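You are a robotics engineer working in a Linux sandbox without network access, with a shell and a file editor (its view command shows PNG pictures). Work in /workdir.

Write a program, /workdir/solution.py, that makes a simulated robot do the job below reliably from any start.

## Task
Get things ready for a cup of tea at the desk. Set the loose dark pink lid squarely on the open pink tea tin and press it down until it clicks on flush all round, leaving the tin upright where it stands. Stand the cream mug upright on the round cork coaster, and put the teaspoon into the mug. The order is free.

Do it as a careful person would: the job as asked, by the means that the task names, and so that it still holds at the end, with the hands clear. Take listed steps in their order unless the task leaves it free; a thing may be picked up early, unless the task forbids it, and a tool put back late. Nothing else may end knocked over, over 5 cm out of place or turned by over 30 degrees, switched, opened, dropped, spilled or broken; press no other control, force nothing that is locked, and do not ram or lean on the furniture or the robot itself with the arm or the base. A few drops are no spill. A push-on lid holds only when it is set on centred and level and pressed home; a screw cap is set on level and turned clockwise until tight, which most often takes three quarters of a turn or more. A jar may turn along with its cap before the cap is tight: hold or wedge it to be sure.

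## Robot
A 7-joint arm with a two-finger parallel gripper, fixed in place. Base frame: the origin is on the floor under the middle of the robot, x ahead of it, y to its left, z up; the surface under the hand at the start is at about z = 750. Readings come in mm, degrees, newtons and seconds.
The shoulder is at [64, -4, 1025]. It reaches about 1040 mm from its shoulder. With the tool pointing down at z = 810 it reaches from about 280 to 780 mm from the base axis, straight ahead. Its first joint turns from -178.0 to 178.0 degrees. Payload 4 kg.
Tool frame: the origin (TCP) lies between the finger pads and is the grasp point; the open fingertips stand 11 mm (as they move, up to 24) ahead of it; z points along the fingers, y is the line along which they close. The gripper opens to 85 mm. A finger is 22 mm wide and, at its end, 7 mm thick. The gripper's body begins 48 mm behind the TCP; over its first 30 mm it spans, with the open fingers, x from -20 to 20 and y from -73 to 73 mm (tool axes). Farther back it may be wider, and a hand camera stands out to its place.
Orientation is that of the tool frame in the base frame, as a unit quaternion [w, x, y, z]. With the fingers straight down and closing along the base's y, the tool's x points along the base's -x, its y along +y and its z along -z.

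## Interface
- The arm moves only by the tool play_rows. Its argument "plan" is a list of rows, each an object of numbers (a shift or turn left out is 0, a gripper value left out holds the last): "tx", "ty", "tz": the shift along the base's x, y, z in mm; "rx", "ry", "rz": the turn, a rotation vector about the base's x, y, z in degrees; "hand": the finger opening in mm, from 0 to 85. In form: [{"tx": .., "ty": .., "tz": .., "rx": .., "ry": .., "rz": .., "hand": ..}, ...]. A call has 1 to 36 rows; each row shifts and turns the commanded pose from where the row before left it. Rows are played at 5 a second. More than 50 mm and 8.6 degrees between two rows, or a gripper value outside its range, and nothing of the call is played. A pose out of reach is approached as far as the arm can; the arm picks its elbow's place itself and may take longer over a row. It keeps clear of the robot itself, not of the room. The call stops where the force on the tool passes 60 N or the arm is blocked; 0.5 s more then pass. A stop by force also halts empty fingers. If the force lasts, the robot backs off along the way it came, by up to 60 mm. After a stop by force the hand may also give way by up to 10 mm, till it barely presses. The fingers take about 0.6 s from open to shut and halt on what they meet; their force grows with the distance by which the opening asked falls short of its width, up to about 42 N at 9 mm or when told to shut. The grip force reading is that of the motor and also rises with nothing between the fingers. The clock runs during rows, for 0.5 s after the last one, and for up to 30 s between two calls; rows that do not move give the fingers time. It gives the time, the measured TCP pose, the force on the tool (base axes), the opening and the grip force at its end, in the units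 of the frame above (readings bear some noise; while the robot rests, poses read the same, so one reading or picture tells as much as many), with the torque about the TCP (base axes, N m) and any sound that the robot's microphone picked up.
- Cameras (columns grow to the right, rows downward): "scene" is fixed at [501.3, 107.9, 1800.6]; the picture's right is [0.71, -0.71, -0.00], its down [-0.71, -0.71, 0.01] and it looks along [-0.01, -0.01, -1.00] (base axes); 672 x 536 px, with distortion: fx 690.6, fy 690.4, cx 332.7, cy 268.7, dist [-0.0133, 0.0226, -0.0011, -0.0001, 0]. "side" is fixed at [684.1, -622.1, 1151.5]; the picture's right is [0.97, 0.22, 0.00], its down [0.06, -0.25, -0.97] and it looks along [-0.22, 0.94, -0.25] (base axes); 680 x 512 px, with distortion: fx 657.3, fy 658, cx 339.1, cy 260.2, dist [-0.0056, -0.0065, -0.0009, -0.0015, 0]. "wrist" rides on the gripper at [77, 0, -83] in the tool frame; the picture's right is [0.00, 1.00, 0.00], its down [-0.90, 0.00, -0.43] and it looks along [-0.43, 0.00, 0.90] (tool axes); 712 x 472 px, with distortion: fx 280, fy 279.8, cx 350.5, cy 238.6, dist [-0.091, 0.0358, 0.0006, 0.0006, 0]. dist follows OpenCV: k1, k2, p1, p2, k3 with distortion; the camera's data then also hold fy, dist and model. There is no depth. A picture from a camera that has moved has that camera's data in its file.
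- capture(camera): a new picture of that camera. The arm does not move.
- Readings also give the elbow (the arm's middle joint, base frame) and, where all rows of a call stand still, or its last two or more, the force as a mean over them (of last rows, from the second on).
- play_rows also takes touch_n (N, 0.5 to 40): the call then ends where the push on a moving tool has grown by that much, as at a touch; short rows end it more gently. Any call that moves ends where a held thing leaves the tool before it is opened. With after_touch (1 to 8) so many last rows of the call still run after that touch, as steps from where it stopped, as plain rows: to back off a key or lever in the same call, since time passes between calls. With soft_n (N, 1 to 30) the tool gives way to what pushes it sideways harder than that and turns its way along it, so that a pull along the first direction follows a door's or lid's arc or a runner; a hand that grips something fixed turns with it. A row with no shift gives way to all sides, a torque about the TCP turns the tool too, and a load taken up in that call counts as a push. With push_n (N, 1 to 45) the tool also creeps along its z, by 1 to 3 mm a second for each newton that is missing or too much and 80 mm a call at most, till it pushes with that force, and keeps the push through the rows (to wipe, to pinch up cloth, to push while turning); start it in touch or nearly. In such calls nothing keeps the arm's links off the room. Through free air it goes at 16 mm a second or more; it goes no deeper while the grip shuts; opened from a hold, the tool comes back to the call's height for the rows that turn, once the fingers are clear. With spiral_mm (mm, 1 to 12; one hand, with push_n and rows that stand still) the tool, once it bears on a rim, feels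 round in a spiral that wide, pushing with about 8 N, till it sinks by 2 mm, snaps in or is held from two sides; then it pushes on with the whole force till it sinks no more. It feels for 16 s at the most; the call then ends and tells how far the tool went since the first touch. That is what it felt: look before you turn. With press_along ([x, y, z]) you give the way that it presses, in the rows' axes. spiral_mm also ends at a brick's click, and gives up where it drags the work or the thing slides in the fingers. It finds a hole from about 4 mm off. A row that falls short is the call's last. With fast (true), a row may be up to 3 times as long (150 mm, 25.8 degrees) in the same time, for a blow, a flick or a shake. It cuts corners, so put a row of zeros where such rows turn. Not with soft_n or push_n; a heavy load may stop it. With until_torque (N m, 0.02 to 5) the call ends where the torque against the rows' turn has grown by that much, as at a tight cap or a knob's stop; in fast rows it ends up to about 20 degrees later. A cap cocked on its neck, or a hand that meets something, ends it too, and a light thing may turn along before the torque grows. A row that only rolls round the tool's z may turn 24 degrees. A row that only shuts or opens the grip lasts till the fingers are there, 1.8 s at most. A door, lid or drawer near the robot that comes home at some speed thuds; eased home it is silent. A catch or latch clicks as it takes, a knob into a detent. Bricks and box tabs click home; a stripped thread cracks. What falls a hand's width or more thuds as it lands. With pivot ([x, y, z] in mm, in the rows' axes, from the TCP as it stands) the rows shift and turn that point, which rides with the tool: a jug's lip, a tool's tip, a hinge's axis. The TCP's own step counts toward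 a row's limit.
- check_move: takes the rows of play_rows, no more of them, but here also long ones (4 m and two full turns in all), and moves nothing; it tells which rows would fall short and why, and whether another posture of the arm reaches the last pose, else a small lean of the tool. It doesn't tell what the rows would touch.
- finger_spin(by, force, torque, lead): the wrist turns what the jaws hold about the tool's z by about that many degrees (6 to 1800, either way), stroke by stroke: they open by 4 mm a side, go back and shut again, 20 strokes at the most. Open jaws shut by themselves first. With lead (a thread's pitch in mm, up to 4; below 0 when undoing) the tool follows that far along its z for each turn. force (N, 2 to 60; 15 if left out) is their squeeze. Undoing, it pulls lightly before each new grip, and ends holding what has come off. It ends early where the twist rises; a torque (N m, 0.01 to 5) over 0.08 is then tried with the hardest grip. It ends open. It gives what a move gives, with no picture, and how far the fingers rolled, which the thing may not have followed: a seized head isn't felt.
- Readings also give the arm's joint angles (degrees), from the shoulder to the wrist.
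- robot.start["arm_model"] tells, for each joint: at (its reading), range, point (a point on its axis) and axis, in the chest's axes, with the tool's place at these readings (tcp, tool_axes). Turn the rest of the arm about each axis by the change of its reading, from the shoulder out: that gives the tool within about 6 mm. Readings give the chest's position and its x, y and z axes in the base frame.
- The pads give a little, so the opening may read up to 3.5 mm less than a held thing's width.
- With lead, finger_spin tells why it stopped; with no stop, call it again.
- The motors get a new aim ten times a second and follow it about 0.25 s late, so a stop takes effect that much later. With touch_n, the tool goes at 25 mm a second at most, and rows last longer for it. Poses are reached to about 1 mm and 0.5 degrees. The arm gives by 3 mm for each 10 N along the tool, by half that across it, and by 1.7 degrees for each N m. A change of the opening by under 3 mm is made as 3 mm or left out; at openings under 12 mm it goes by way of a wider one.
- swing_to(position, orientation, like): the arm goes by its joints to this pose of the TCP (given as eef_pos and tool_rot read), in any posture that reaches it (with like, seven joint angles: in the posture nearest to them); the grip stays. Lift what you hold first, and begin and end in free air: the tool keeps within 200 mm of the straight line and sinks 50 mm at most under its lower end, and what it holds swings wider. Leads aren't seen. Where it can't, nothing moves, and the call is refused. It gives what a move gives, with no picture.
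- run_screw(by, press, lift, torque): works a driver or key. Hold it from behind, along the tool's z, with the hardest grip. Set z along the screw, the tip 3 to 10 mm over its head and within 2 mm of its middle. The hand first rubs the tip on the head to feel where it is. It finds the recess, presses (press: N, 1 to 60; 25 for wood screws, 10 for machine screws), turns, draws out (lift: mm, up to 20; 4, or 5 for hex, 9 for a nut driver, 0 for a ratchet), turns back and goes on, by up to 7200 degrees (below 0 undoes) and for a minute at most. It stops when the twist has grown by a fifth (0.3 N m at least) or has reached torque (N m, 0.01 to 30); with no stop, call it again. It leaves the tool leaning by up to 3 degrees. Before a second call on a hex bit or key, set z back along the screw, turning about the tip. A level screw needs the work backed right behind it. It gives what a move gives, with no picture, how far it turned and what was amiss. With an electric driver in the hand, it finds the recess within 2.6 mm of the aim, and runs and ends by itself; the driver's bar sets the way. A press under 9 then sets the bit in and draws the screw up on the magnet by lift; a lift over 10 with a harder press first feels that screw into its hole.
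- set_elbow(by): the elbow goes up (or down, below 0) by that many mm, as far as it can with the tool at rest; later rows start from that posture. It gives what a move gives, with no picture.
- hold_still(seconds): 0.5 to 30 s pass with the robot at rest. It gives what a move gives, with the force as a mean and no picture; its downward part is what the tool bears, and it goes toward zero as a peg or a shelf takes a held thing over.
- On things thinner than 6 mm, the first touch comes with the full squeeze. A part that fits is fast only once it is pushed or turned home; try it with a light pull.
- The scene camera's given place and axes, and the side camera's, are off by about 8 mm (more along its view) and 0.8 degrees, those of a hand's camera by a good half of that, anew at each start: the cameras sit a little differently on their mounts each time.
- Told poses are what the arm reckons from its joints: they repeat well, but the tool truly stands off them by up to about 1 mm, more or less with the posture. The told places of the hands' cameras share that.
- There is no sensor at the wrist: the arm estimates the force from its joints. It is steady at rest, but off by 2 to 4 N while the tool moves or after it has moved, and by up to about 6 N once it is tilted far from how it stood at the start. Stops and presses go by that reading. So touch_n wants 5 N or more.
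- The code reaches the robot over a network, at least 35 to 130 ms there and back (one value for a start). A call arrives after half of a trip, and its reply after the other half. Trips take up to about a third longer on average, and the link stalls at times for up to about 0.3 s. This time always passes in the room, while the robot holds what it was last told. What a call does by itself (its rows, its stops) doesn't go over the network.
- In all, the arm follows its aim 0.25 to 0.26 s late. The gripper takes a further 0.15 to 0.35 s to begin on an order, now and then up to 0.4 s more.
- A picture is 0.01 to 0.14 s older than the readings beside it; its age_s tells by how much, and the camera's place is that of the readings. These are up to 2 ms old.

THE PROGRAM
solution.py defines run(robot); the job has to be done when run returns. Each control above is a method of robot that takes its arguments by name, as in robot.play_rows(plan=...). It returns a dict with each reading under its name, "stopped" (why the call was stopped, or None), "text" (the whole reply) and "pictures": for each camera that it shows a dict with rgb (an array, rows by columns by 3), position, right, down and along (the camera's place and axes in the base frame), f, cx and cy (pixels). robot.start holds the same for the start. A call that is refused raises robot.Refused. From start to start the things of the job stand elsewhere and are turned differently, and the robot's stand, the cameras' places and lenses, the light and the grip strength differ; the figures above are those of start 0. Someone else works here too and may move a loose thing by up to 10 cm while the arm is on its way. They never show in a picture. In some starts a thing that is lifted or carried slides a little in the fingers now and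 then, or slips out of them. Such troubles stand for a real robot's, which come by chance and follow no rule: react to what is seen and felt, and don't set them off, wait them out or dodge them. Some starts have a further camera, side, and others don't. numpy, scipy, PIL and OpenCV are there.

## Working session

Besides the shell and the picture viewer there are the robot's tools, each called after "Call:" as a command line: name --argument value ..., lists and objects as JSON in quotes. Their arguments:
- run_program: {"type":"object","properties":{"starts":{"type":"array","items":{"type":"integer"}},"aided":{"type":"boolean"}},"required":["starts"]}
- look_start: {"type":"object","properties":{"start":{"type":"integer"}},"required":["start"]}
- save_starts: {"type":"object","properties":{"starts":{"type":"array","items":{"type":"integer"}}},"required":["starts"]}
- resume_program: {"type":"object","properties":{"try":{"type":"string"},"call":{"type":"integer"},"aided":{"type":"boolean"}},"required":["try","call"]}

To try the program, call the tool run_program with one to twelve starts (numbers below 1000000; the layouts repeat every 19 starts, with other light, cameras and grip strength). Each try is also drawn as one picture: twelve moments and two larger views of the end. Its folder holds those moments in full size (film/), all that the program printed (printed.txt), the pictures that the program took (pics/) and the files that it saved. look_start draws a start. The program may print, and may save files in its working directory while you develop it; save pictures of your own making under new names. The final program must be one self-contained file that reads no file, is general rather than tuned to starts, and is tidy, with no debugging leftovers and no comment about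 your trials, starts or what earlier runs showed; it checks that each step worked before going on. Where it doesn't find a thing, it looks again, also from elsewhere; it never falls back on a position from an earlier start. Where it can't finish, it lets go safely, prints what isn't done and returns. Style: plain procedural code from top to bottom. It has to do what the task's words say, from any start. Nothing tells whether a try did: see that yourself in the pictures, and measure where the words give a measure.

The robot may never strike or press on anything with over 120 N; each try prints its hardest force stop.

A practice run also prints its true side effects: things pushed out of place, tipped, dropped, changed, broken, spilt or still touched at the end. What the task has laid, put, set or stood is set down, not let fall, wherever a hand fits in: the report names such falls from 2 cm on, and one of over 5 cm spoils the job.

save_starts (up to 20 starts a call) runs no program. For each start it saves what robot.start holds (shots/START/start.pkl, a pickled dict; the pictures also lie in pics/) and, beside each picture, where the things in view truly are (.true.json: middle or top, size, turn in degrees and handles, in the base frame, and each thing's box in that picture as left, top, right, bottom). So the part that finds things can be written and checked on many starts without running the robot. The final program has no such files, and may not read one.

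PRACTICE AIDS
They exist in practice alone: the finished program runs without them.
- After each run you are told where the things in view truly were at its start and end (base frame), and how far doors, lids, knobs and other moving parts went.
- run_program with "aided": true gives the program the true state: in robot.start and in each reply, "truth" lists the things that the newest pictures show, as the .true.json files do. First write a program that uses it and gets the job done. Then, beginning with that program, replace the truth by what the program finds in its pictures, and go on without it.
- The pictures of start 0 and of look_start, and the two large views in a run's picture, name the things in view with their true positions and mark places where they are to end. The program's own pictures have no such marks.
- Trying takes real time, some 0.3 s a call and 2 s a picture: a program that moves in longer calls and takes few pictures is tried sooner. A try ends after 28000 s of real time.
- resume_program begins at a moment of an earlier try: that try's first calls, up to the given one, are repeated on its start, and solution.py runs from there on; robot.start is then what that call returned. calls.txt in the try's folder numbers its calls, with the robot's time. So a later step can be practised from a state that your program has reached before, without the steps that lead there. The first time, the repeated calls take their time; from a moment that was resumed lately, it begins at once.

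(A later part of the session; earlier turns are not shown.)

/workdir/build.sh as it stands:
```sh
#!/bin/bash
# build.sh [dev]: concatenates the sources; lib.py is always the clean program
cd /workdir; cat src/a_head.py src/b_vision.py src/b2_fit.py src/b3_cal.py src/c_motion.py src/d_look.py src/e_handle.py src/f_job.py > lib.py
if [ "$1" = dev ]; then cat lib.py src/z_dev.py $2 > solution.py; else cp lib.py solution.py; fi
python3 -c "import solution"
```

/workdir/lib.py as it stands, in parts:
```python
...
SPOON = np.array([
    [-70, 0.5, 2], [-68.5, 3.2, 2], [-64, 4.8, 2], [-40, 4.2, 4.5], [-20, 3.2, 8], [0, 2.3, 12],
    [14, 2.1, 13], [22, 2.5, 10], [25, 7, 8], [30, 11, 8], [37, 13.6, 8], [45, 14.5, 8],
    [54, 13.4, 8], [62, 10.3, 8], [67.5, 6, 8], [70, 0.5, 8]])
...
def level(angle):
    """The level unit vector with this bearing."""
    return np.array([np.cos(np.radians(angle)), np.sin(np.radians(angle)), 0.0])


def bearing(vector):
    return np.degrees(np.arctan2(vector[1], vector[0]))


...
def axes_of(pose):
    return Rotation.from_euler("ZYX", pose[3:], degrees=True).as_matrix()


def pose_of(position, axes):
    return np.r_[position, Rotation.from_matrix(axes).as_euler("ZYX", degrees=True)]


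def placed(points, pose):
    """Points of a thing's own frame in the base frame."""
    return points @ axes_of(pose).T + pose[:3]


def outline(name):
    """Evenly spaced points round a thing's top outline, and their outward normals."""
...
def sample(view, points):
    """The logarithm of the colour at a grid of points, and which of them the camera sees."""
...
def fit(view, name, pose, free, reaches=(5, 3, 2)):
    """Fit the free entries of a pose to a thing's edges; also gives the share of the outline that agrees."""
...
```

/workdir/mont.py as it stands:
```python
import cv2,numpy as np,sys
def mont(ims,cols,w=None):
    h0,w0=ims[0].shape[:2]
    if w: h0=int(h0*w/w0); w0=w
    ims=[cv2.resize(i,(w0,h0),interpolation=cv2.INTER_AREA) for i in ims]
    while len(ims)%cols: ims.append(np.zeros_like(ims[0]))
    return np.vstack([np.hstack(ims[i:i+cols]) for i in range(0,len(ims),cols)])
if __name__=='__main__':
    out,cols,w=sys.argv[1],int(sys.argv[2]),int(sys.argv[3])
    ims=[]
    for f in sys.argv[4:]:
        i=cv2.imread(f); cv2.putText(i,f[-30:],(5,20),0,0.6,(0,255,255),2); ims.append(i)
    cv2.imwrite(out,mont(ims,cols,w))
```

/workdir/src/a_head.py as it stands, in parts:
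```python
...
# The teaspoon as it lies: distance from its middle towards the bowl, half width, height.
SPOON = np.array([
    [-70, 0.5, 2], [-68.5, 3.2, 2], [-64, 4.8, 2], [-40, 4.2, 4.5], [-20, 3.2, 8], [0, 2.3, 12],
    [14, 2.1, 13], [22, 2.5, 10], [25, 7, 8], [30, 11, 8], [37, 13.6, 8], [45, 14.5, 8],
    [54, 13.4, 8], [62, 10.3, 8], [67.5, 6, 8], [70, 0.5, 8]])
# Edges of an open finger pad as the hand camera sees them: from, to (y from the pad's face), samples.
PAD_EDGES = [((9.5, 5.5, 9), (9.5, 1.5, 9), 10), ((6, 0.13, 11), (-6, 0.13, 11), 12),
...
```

View /workdir/v/a.png

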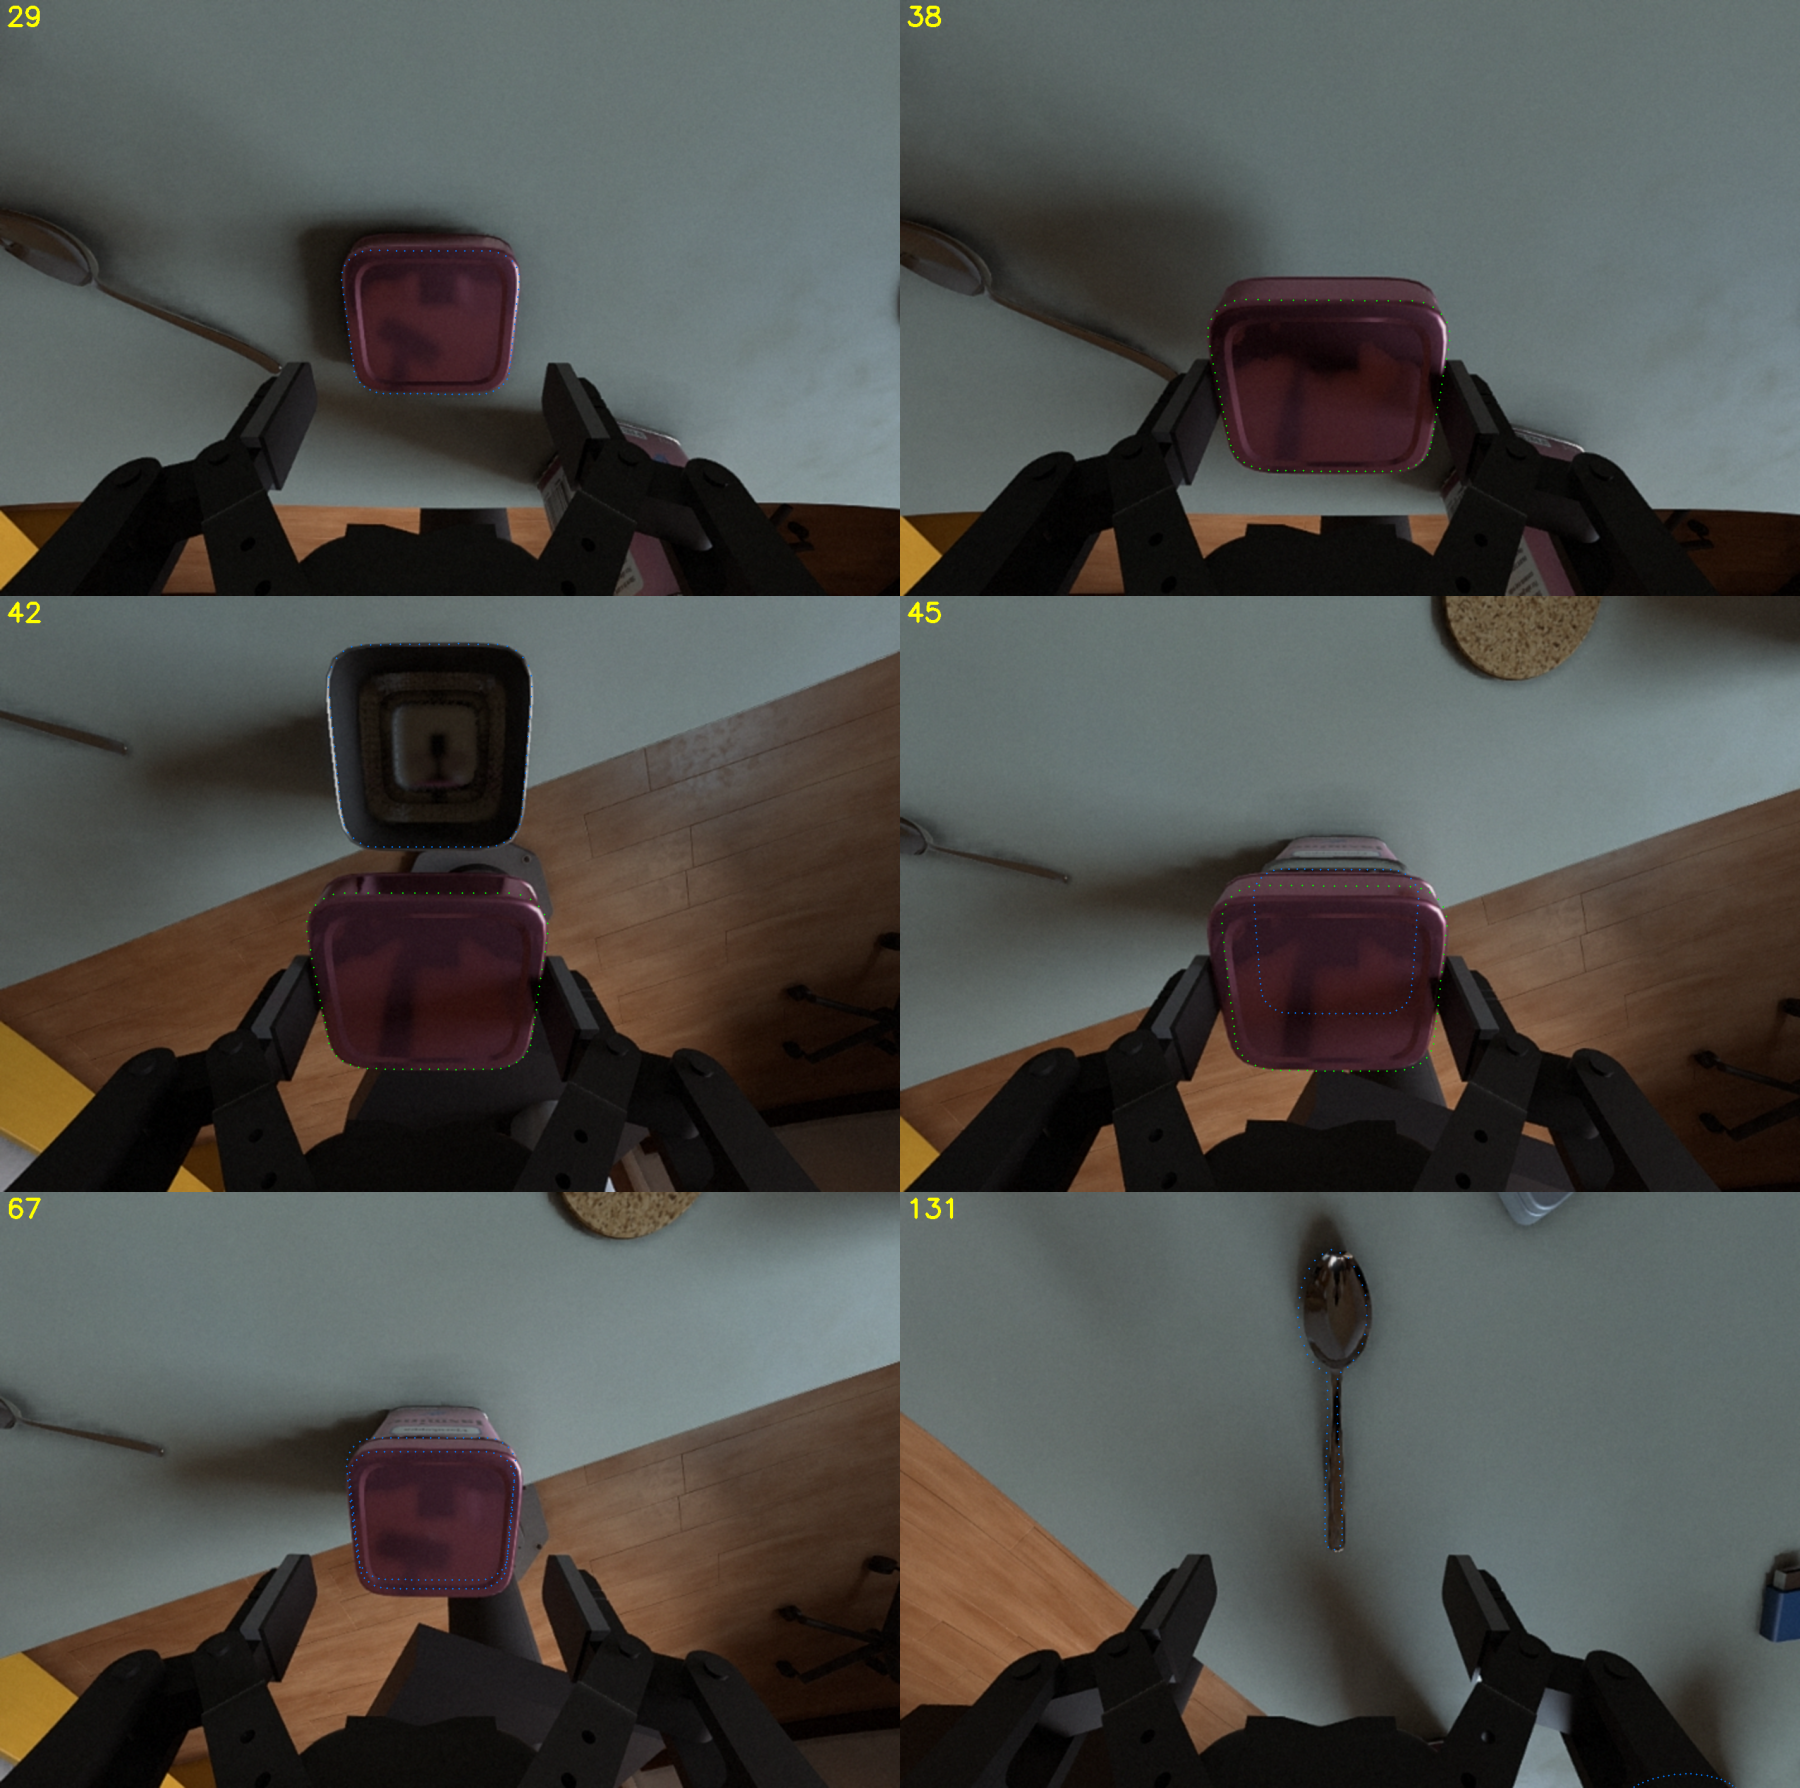

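```bash
cd /workdir && cat > t20.py <<'EOF'
import pickle,numpy as np,cv2
from lib import *
from PIL import Image
V={v['n']:v for v in pickle.load(open('runs/007_start3/views.pkl','rb'))}
def strip(v,pose,zf):
    s=np.arange(-85,85,0.1);t=np.arange(-22,22,0.1)
    S,T=np.meshgrid(s,-t)
    P=np.stack([S,T,zf(S)],-1)
    c,_=sample(v,placed(P,pose)); im=np.clip((np.exp(c)-12)*2,0,255).astype(np.uint8)
    for k in range(-80,81,10): cv2.line(im,((k+85)*10,0),((k+85)*10,15),(255,255,0),1); cv2.putText(im,str(k),((k+85)*10,30),0,0.5,(255,255,0),1)
    for k in range(-20,21,5): cv2.line(im,(0,(k+22)*10),(15,(k+22)*10),(255,255,0),1)
    return im
ims=[]
for n,pose in ((131,[288.2,553.8,750,96.3,0,0]),(128,[287.6,553.8,750,96.3,0,0])):
    im=strip(V[n],np.array(pose,float),lambda S:np.interp(S,SPOON[:,0],SPOON[:,2]))
    for p in outline('spoon')[0]: cv2.circle(im,(int((p[0]+85)*10),int((22-p[1])*10)),1,(0,255,0),-1)
    ims.append(im)
v=V[160];pos,ax,w=v['hand']
yaw=bearing(ax[:,0]); tip=pos+ax[:,2]*24
print(tip,yaw)
ims.append(strip(v,np.r_[tip[:2]+40*level(yaw)[:2],793,yaw,0,0],lambda S:S*0+np.interp(S,[-70,45],[0,10])))
Image.fromarray(np.vstack(ims)).save('v/a.png')
EOF
python3 t20.py; cat shots/3/pics/000_scene.true.json | python3 -c "
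import json,sys
for t in json.load(sys.stdin):
    if 'spoon' in str(t): print(t)"
```

```text
[310.69089213 519.27271958 790.78707742] 102.7019139600921
```

View /workdir/v/a.png

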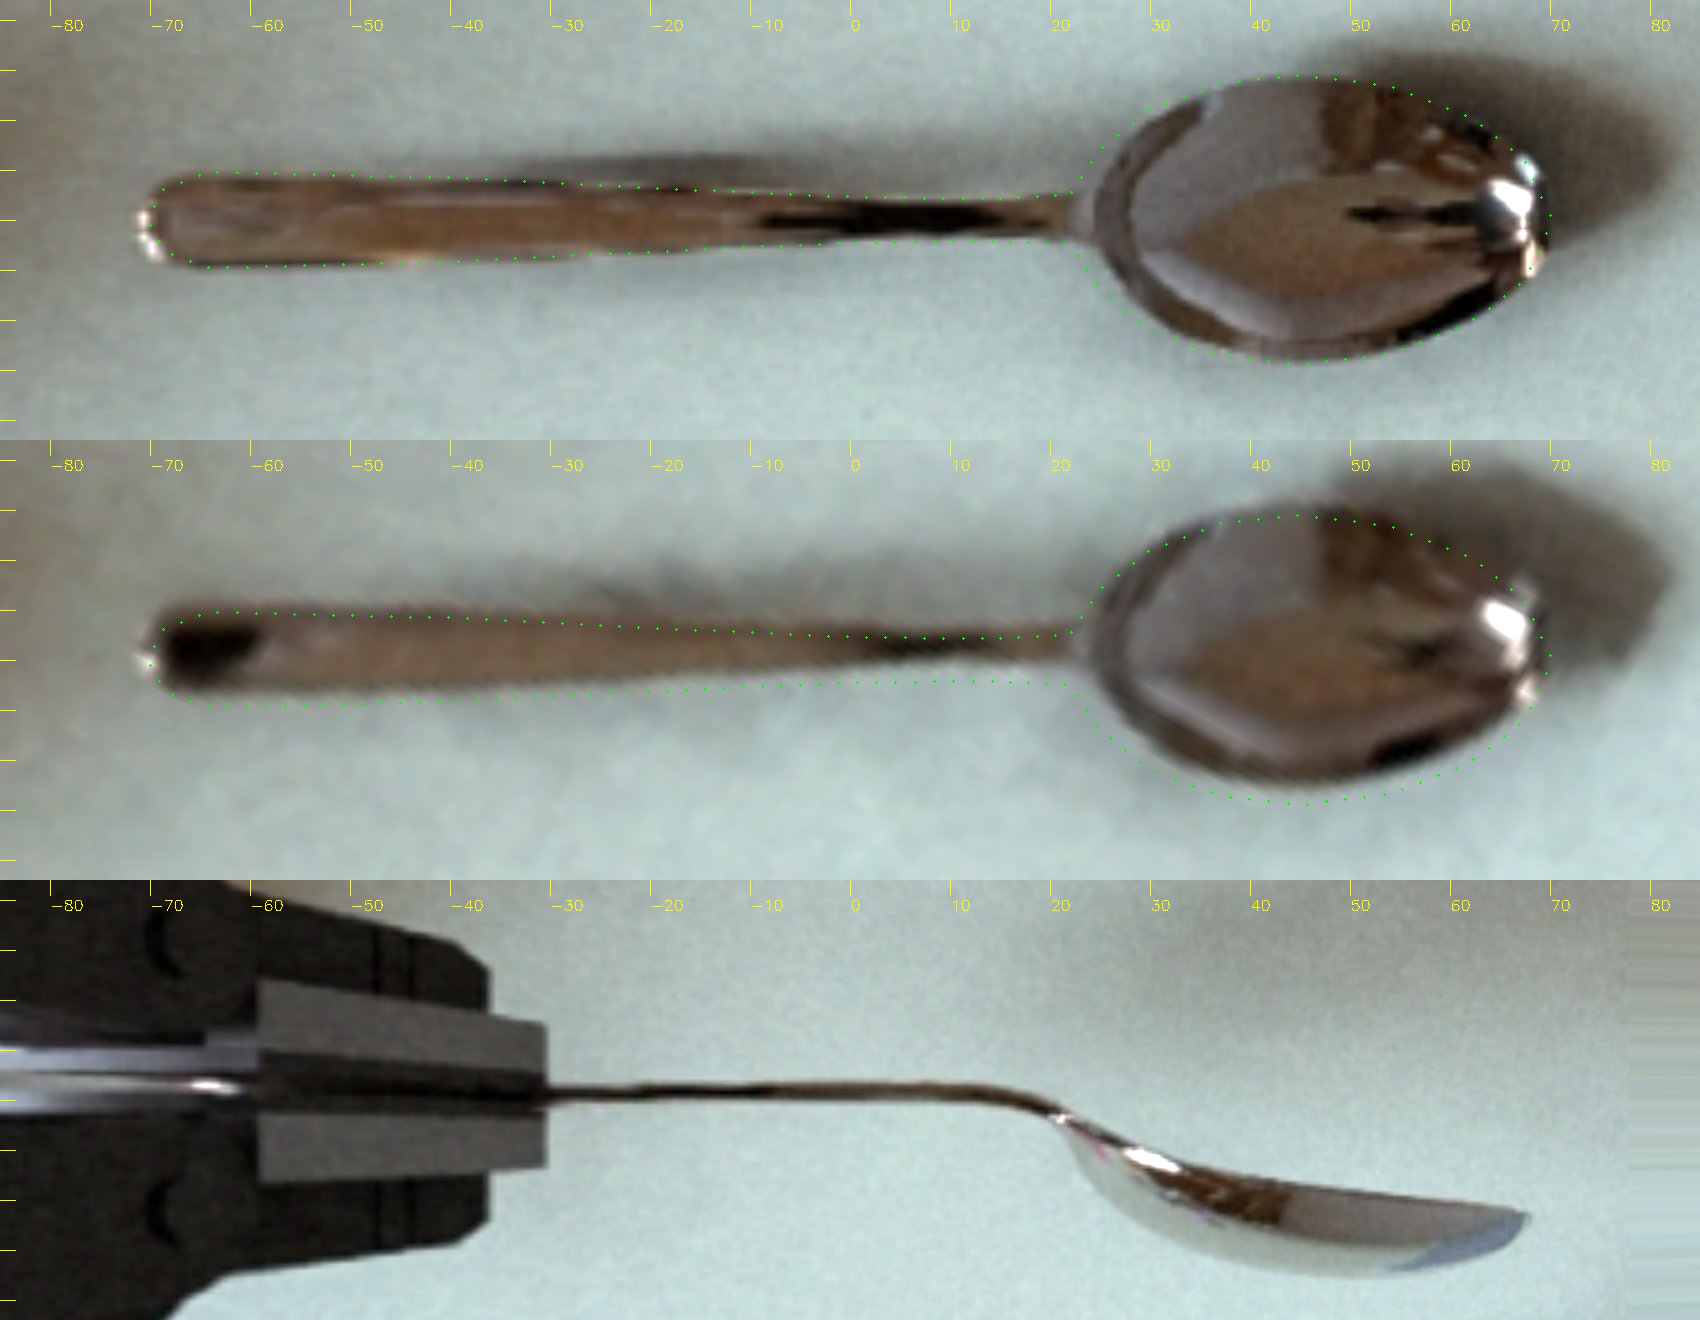

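```bash
cd /workdir && python3 - <<'EOF'
import re
s=open('src/a_head.py').read()
a=s.index('SPOON = np.array([');b=s.index('# Edges of an open')
s=s[:a]+'''SPOON = np.array([
    [-70, 0.5, 1.5], [-68.5, 3.2, 1.7], [-65, 4.5, 2], [-40, 4, 5.5], [-20, 3.1, 8.5], [0, 2.1, 11.5],
    [14, 2, 13], [22, 2.4, 11], [26, 6, 9], [31, 10.6, 7.5], [37, 13.2, 6.5], [45, 14.1, 6],
    [54, 13, 6.5], [62, 9.8, 7.5], [67.5, 5.3, 8.5], [69.5, 0.5, 9]])
'''+s[b:]
open('src/a_head.py','w').write(s)
EOF
./build.sh dev; cat > t21.py <<'EOF'
import pickle,numpy as np,cv2,lib,glob,time
from lib import *
np.set_printoptions(precision=2,suppress=True,linewidth=160)
V={v['n']:v for v in pickle.load(open('runs/007_start3/views.pkl','rb'))}
v=V[38];p,a,w=v['hand'];hold=(v['held'][:3]-p)@a,a.T@axes_of(v['held'])
old=lib.edge_strength
def mk(wv,log=False):
    def es(name,colour,step):
        if log: return gaussian_filter1d(colour,0.45/step,axis=1,order=1,mode='nearest')/step@wv
        slope=gaussian_filter1d(np.exp(colour),0.45/step,axis=1,order=1,mode='nearest')/step
        slope/=np.exp(colour).mean((1,2),keepdims=True)
        return slope@wv
    return es
for nm,es in (('old',old),('mag',mk([-.5,1,-.5])),('logmag',mk([-.5,1,-.5],1)),('logmag2',mk([-.4,1,-.6],1))):
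    lib.edge_strength=es; print(nm)
    for n in (26,29): print('  ',n,*fit(V[n],'lid',np.array([380,452,750,45,0,0.]),[0,1,2,3]))
    for n in (38,42,45,63):
        v=V[n];p,a,w=v['hand'];e=pose_of(p+a@hold[0],a@hold[1]);t=time.time()
        q,s=fit(v,'lid',e,[0,1,2,3,4]);print('  ',n,(q[:3]-p)@a,q[3:]-e[3:],round(s,2),round(time.time()-t,2))
EOF
python3 t21.py
```

```text
old
   26 [379.65 451.2  750.02  44.98   0.     0.  ] 1.0
   29 [381.69 452.78 751.37  44.86   0.     0.  ] 1.0
   38 [-0.07  0.02 17.57] [0.31 1.81 0.  ] 1.0 0.04
   42 [-3.49  1.99 22.47] [0.17 8.84 0.  ] 0.69 0.05
   45 [ 0.49  0.01 17.8 ] [0.37 2.94 0.  ] 0.77 0.04
   63 [-0.53  0.85 12.55] [5.36 3.24 0.  ] 0.54 0.05
mag
   26 [379.72 451.21 750.34  45.05   0.     0.  ] 0.99375
   29 [381.74 452.81 751.43  44.85   0.     0.  ] 0.98125
   38 [-0.1  -0.01 17.6 ] [0.24 1.8  0.  ] 1.0 0.04
   42 [-0.02  0.15 17.5 ] [0.45 1.95 0.  ] 1.0 0.04
   45 [ 0.41  0.12 17.96] [0.32 2.55 0.  ] 1.0 0.05
   63 [ 0.97  1.84 10.53] [5.22 1.14 0.  ] 0.51 0.04
logmag
   26 [378.73 452.52 747.59  44.1    0.     0.  ] 0.9375
   29 [380.87 453.37 750.55  44.62   0.     0.  ] 0.85625
   38 [-0.33  0.15 17.89] [0.38 1.74 0.  ] 0.94 0.04
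   42 [-0.19  0.45 17.56] [0.48 2.45 0.  ] 0.93 0.04
   45 [ 0.41  0.   18.14] [-0.69  2.99  0.  ] 0.9 0.04
   63 [ 0.41  0.48 12.78] [ 0.16 -6.41  0.  ] 0.55 0.04
logmag2
   26 [378.79 452.53 747.59  44.02   0.     0.  ] 0.93125
   29 [380.89 453.3  750.51  44.67   0.     0.  ] 0.8875
   38 [-0.32  0.14 17.87] [0.39 1.7  0.  ] 0.93 0.04
   42 [-0.18  0.43 17.57] [0.51 2.35 0.  ] 0.94 0.04
   45 [ 0.4   0.01 18.19] [-0.71  2.98  0.  ] 0.91 0.04
   63 [ 0.41  0.49 12.72] [ 0.2  -6.33  0.  ] 0.55 0.05
```

```bash
cd /workdir && cat > truth.py <<'EOF'
import json,glob,numpy as np
def truth(s):
    T={}
    for k in range(s%19,80,19):
        for f in glob.glob(f'shots/{k}/pics/*.true.json'):
            d=json.load(open(f)); d=d if isinstance(d,list) else d.get('things',d)
            for t in d: T.setdefault(t['name'],t)
    return T
EOF
python3 -c "
from truth import *
T=truth(3);print(list(T));print(T[list(T)[0]])
for s in range(19):
    T=truth(s);o=[]
    for n,t in T.items():
        m=t.get('middle',t.get('top'));sz=t['size']
        if m[2]>755 and sz[2]>38 and np.hypot(m[0]-64,m[1])<1100 and 'mug' not in n and 'tin' not in n: o.append('%s r%d b%d h%d'%(n,np.hypot(m[0]-64,m[1]),np.degrees(np.arctan2(m[1],m[0]-64)),sz[2]))
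    print(s,o)
"
```

```text
['tea tin', 'mug', 'coaster', 'teaspoon', 'lid', 'wide desk drawer key', 'memory stick']
{'name': 'tea tin', 'centre': [381.0, 292.0, 806.0], 'size': [74.0, 74.0, 113.0], 'yaw': 115.0, 'tilt': 0, 'foot_top_z': [750.0, 863.0], 'box': [285, 257, 340, 332]}Traceback (most recent call last):
  File "<string>", line 8, in <module>
    if m[2]>755 and sz[2]>38 and np.hypot(m[0]-64,m[1])<1100 and 'mug' not in n and 'tin' not in n: o.append('%s r%d b%d h%d'%(n,np.hypot(m[0]-64,m[1]),np.degrees(np.arctan2(m[1],m[0]-64)),sz[2]))
       ~^^^
TypeError: 'NoneType' object is not subscriptable
```

```bash
cd /workdir && python3 -c "
from truth import *
print(truth(3)['lid'])
for s in range(19):
    T=truth(s);o=[]
    for n,t in T.items():
        m=t['centre'];sz=t['size'];r=np.hypot(m[0]-64,m[1]);b=np.degrees(np.arctan2(m[1],m[0]-64))
        if n in('mug','tea tin','lid','coaster','teaspoon'): o.append('%s r%d b%d'%(n[-5:],r,b)+(' y%d'%((t['yaw']-b+180)%360-180) if n in('teaspoon','mug') else ''))
        elif m[2]>755 and sz[2]>38 and r<1100: o.append('[%s r%d b%d h%d]'%(n,r,b,sz[2]))
    print(s,', '.join(o))
"; python3 mont.py v/a.png 4 450 shots/{0,1,2,5,7,9,14,16,17,18,11,12}/pics/000_scene.png
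```

```text
{'name': 'lid', 'centre': [382.0, 453.0, 759.0], 'size': [82.0, 82.0, 18.0], 'yaw': -45.0, 'tilt': 0, 'foot_top_z': [750.0, 768.0], 'box': [418, 149, 483, 213]}Traceback (most recent call last):
  File "<string>", line 7, in <module>
    m=t['centre'];sz=t['size'];r=np.hypot(m[0]-64,m[1]);b=np.degrees(np.arctan2(m[1],m[0]-64))
                     ~^^^^^^^^
KeyError: 'size'
```

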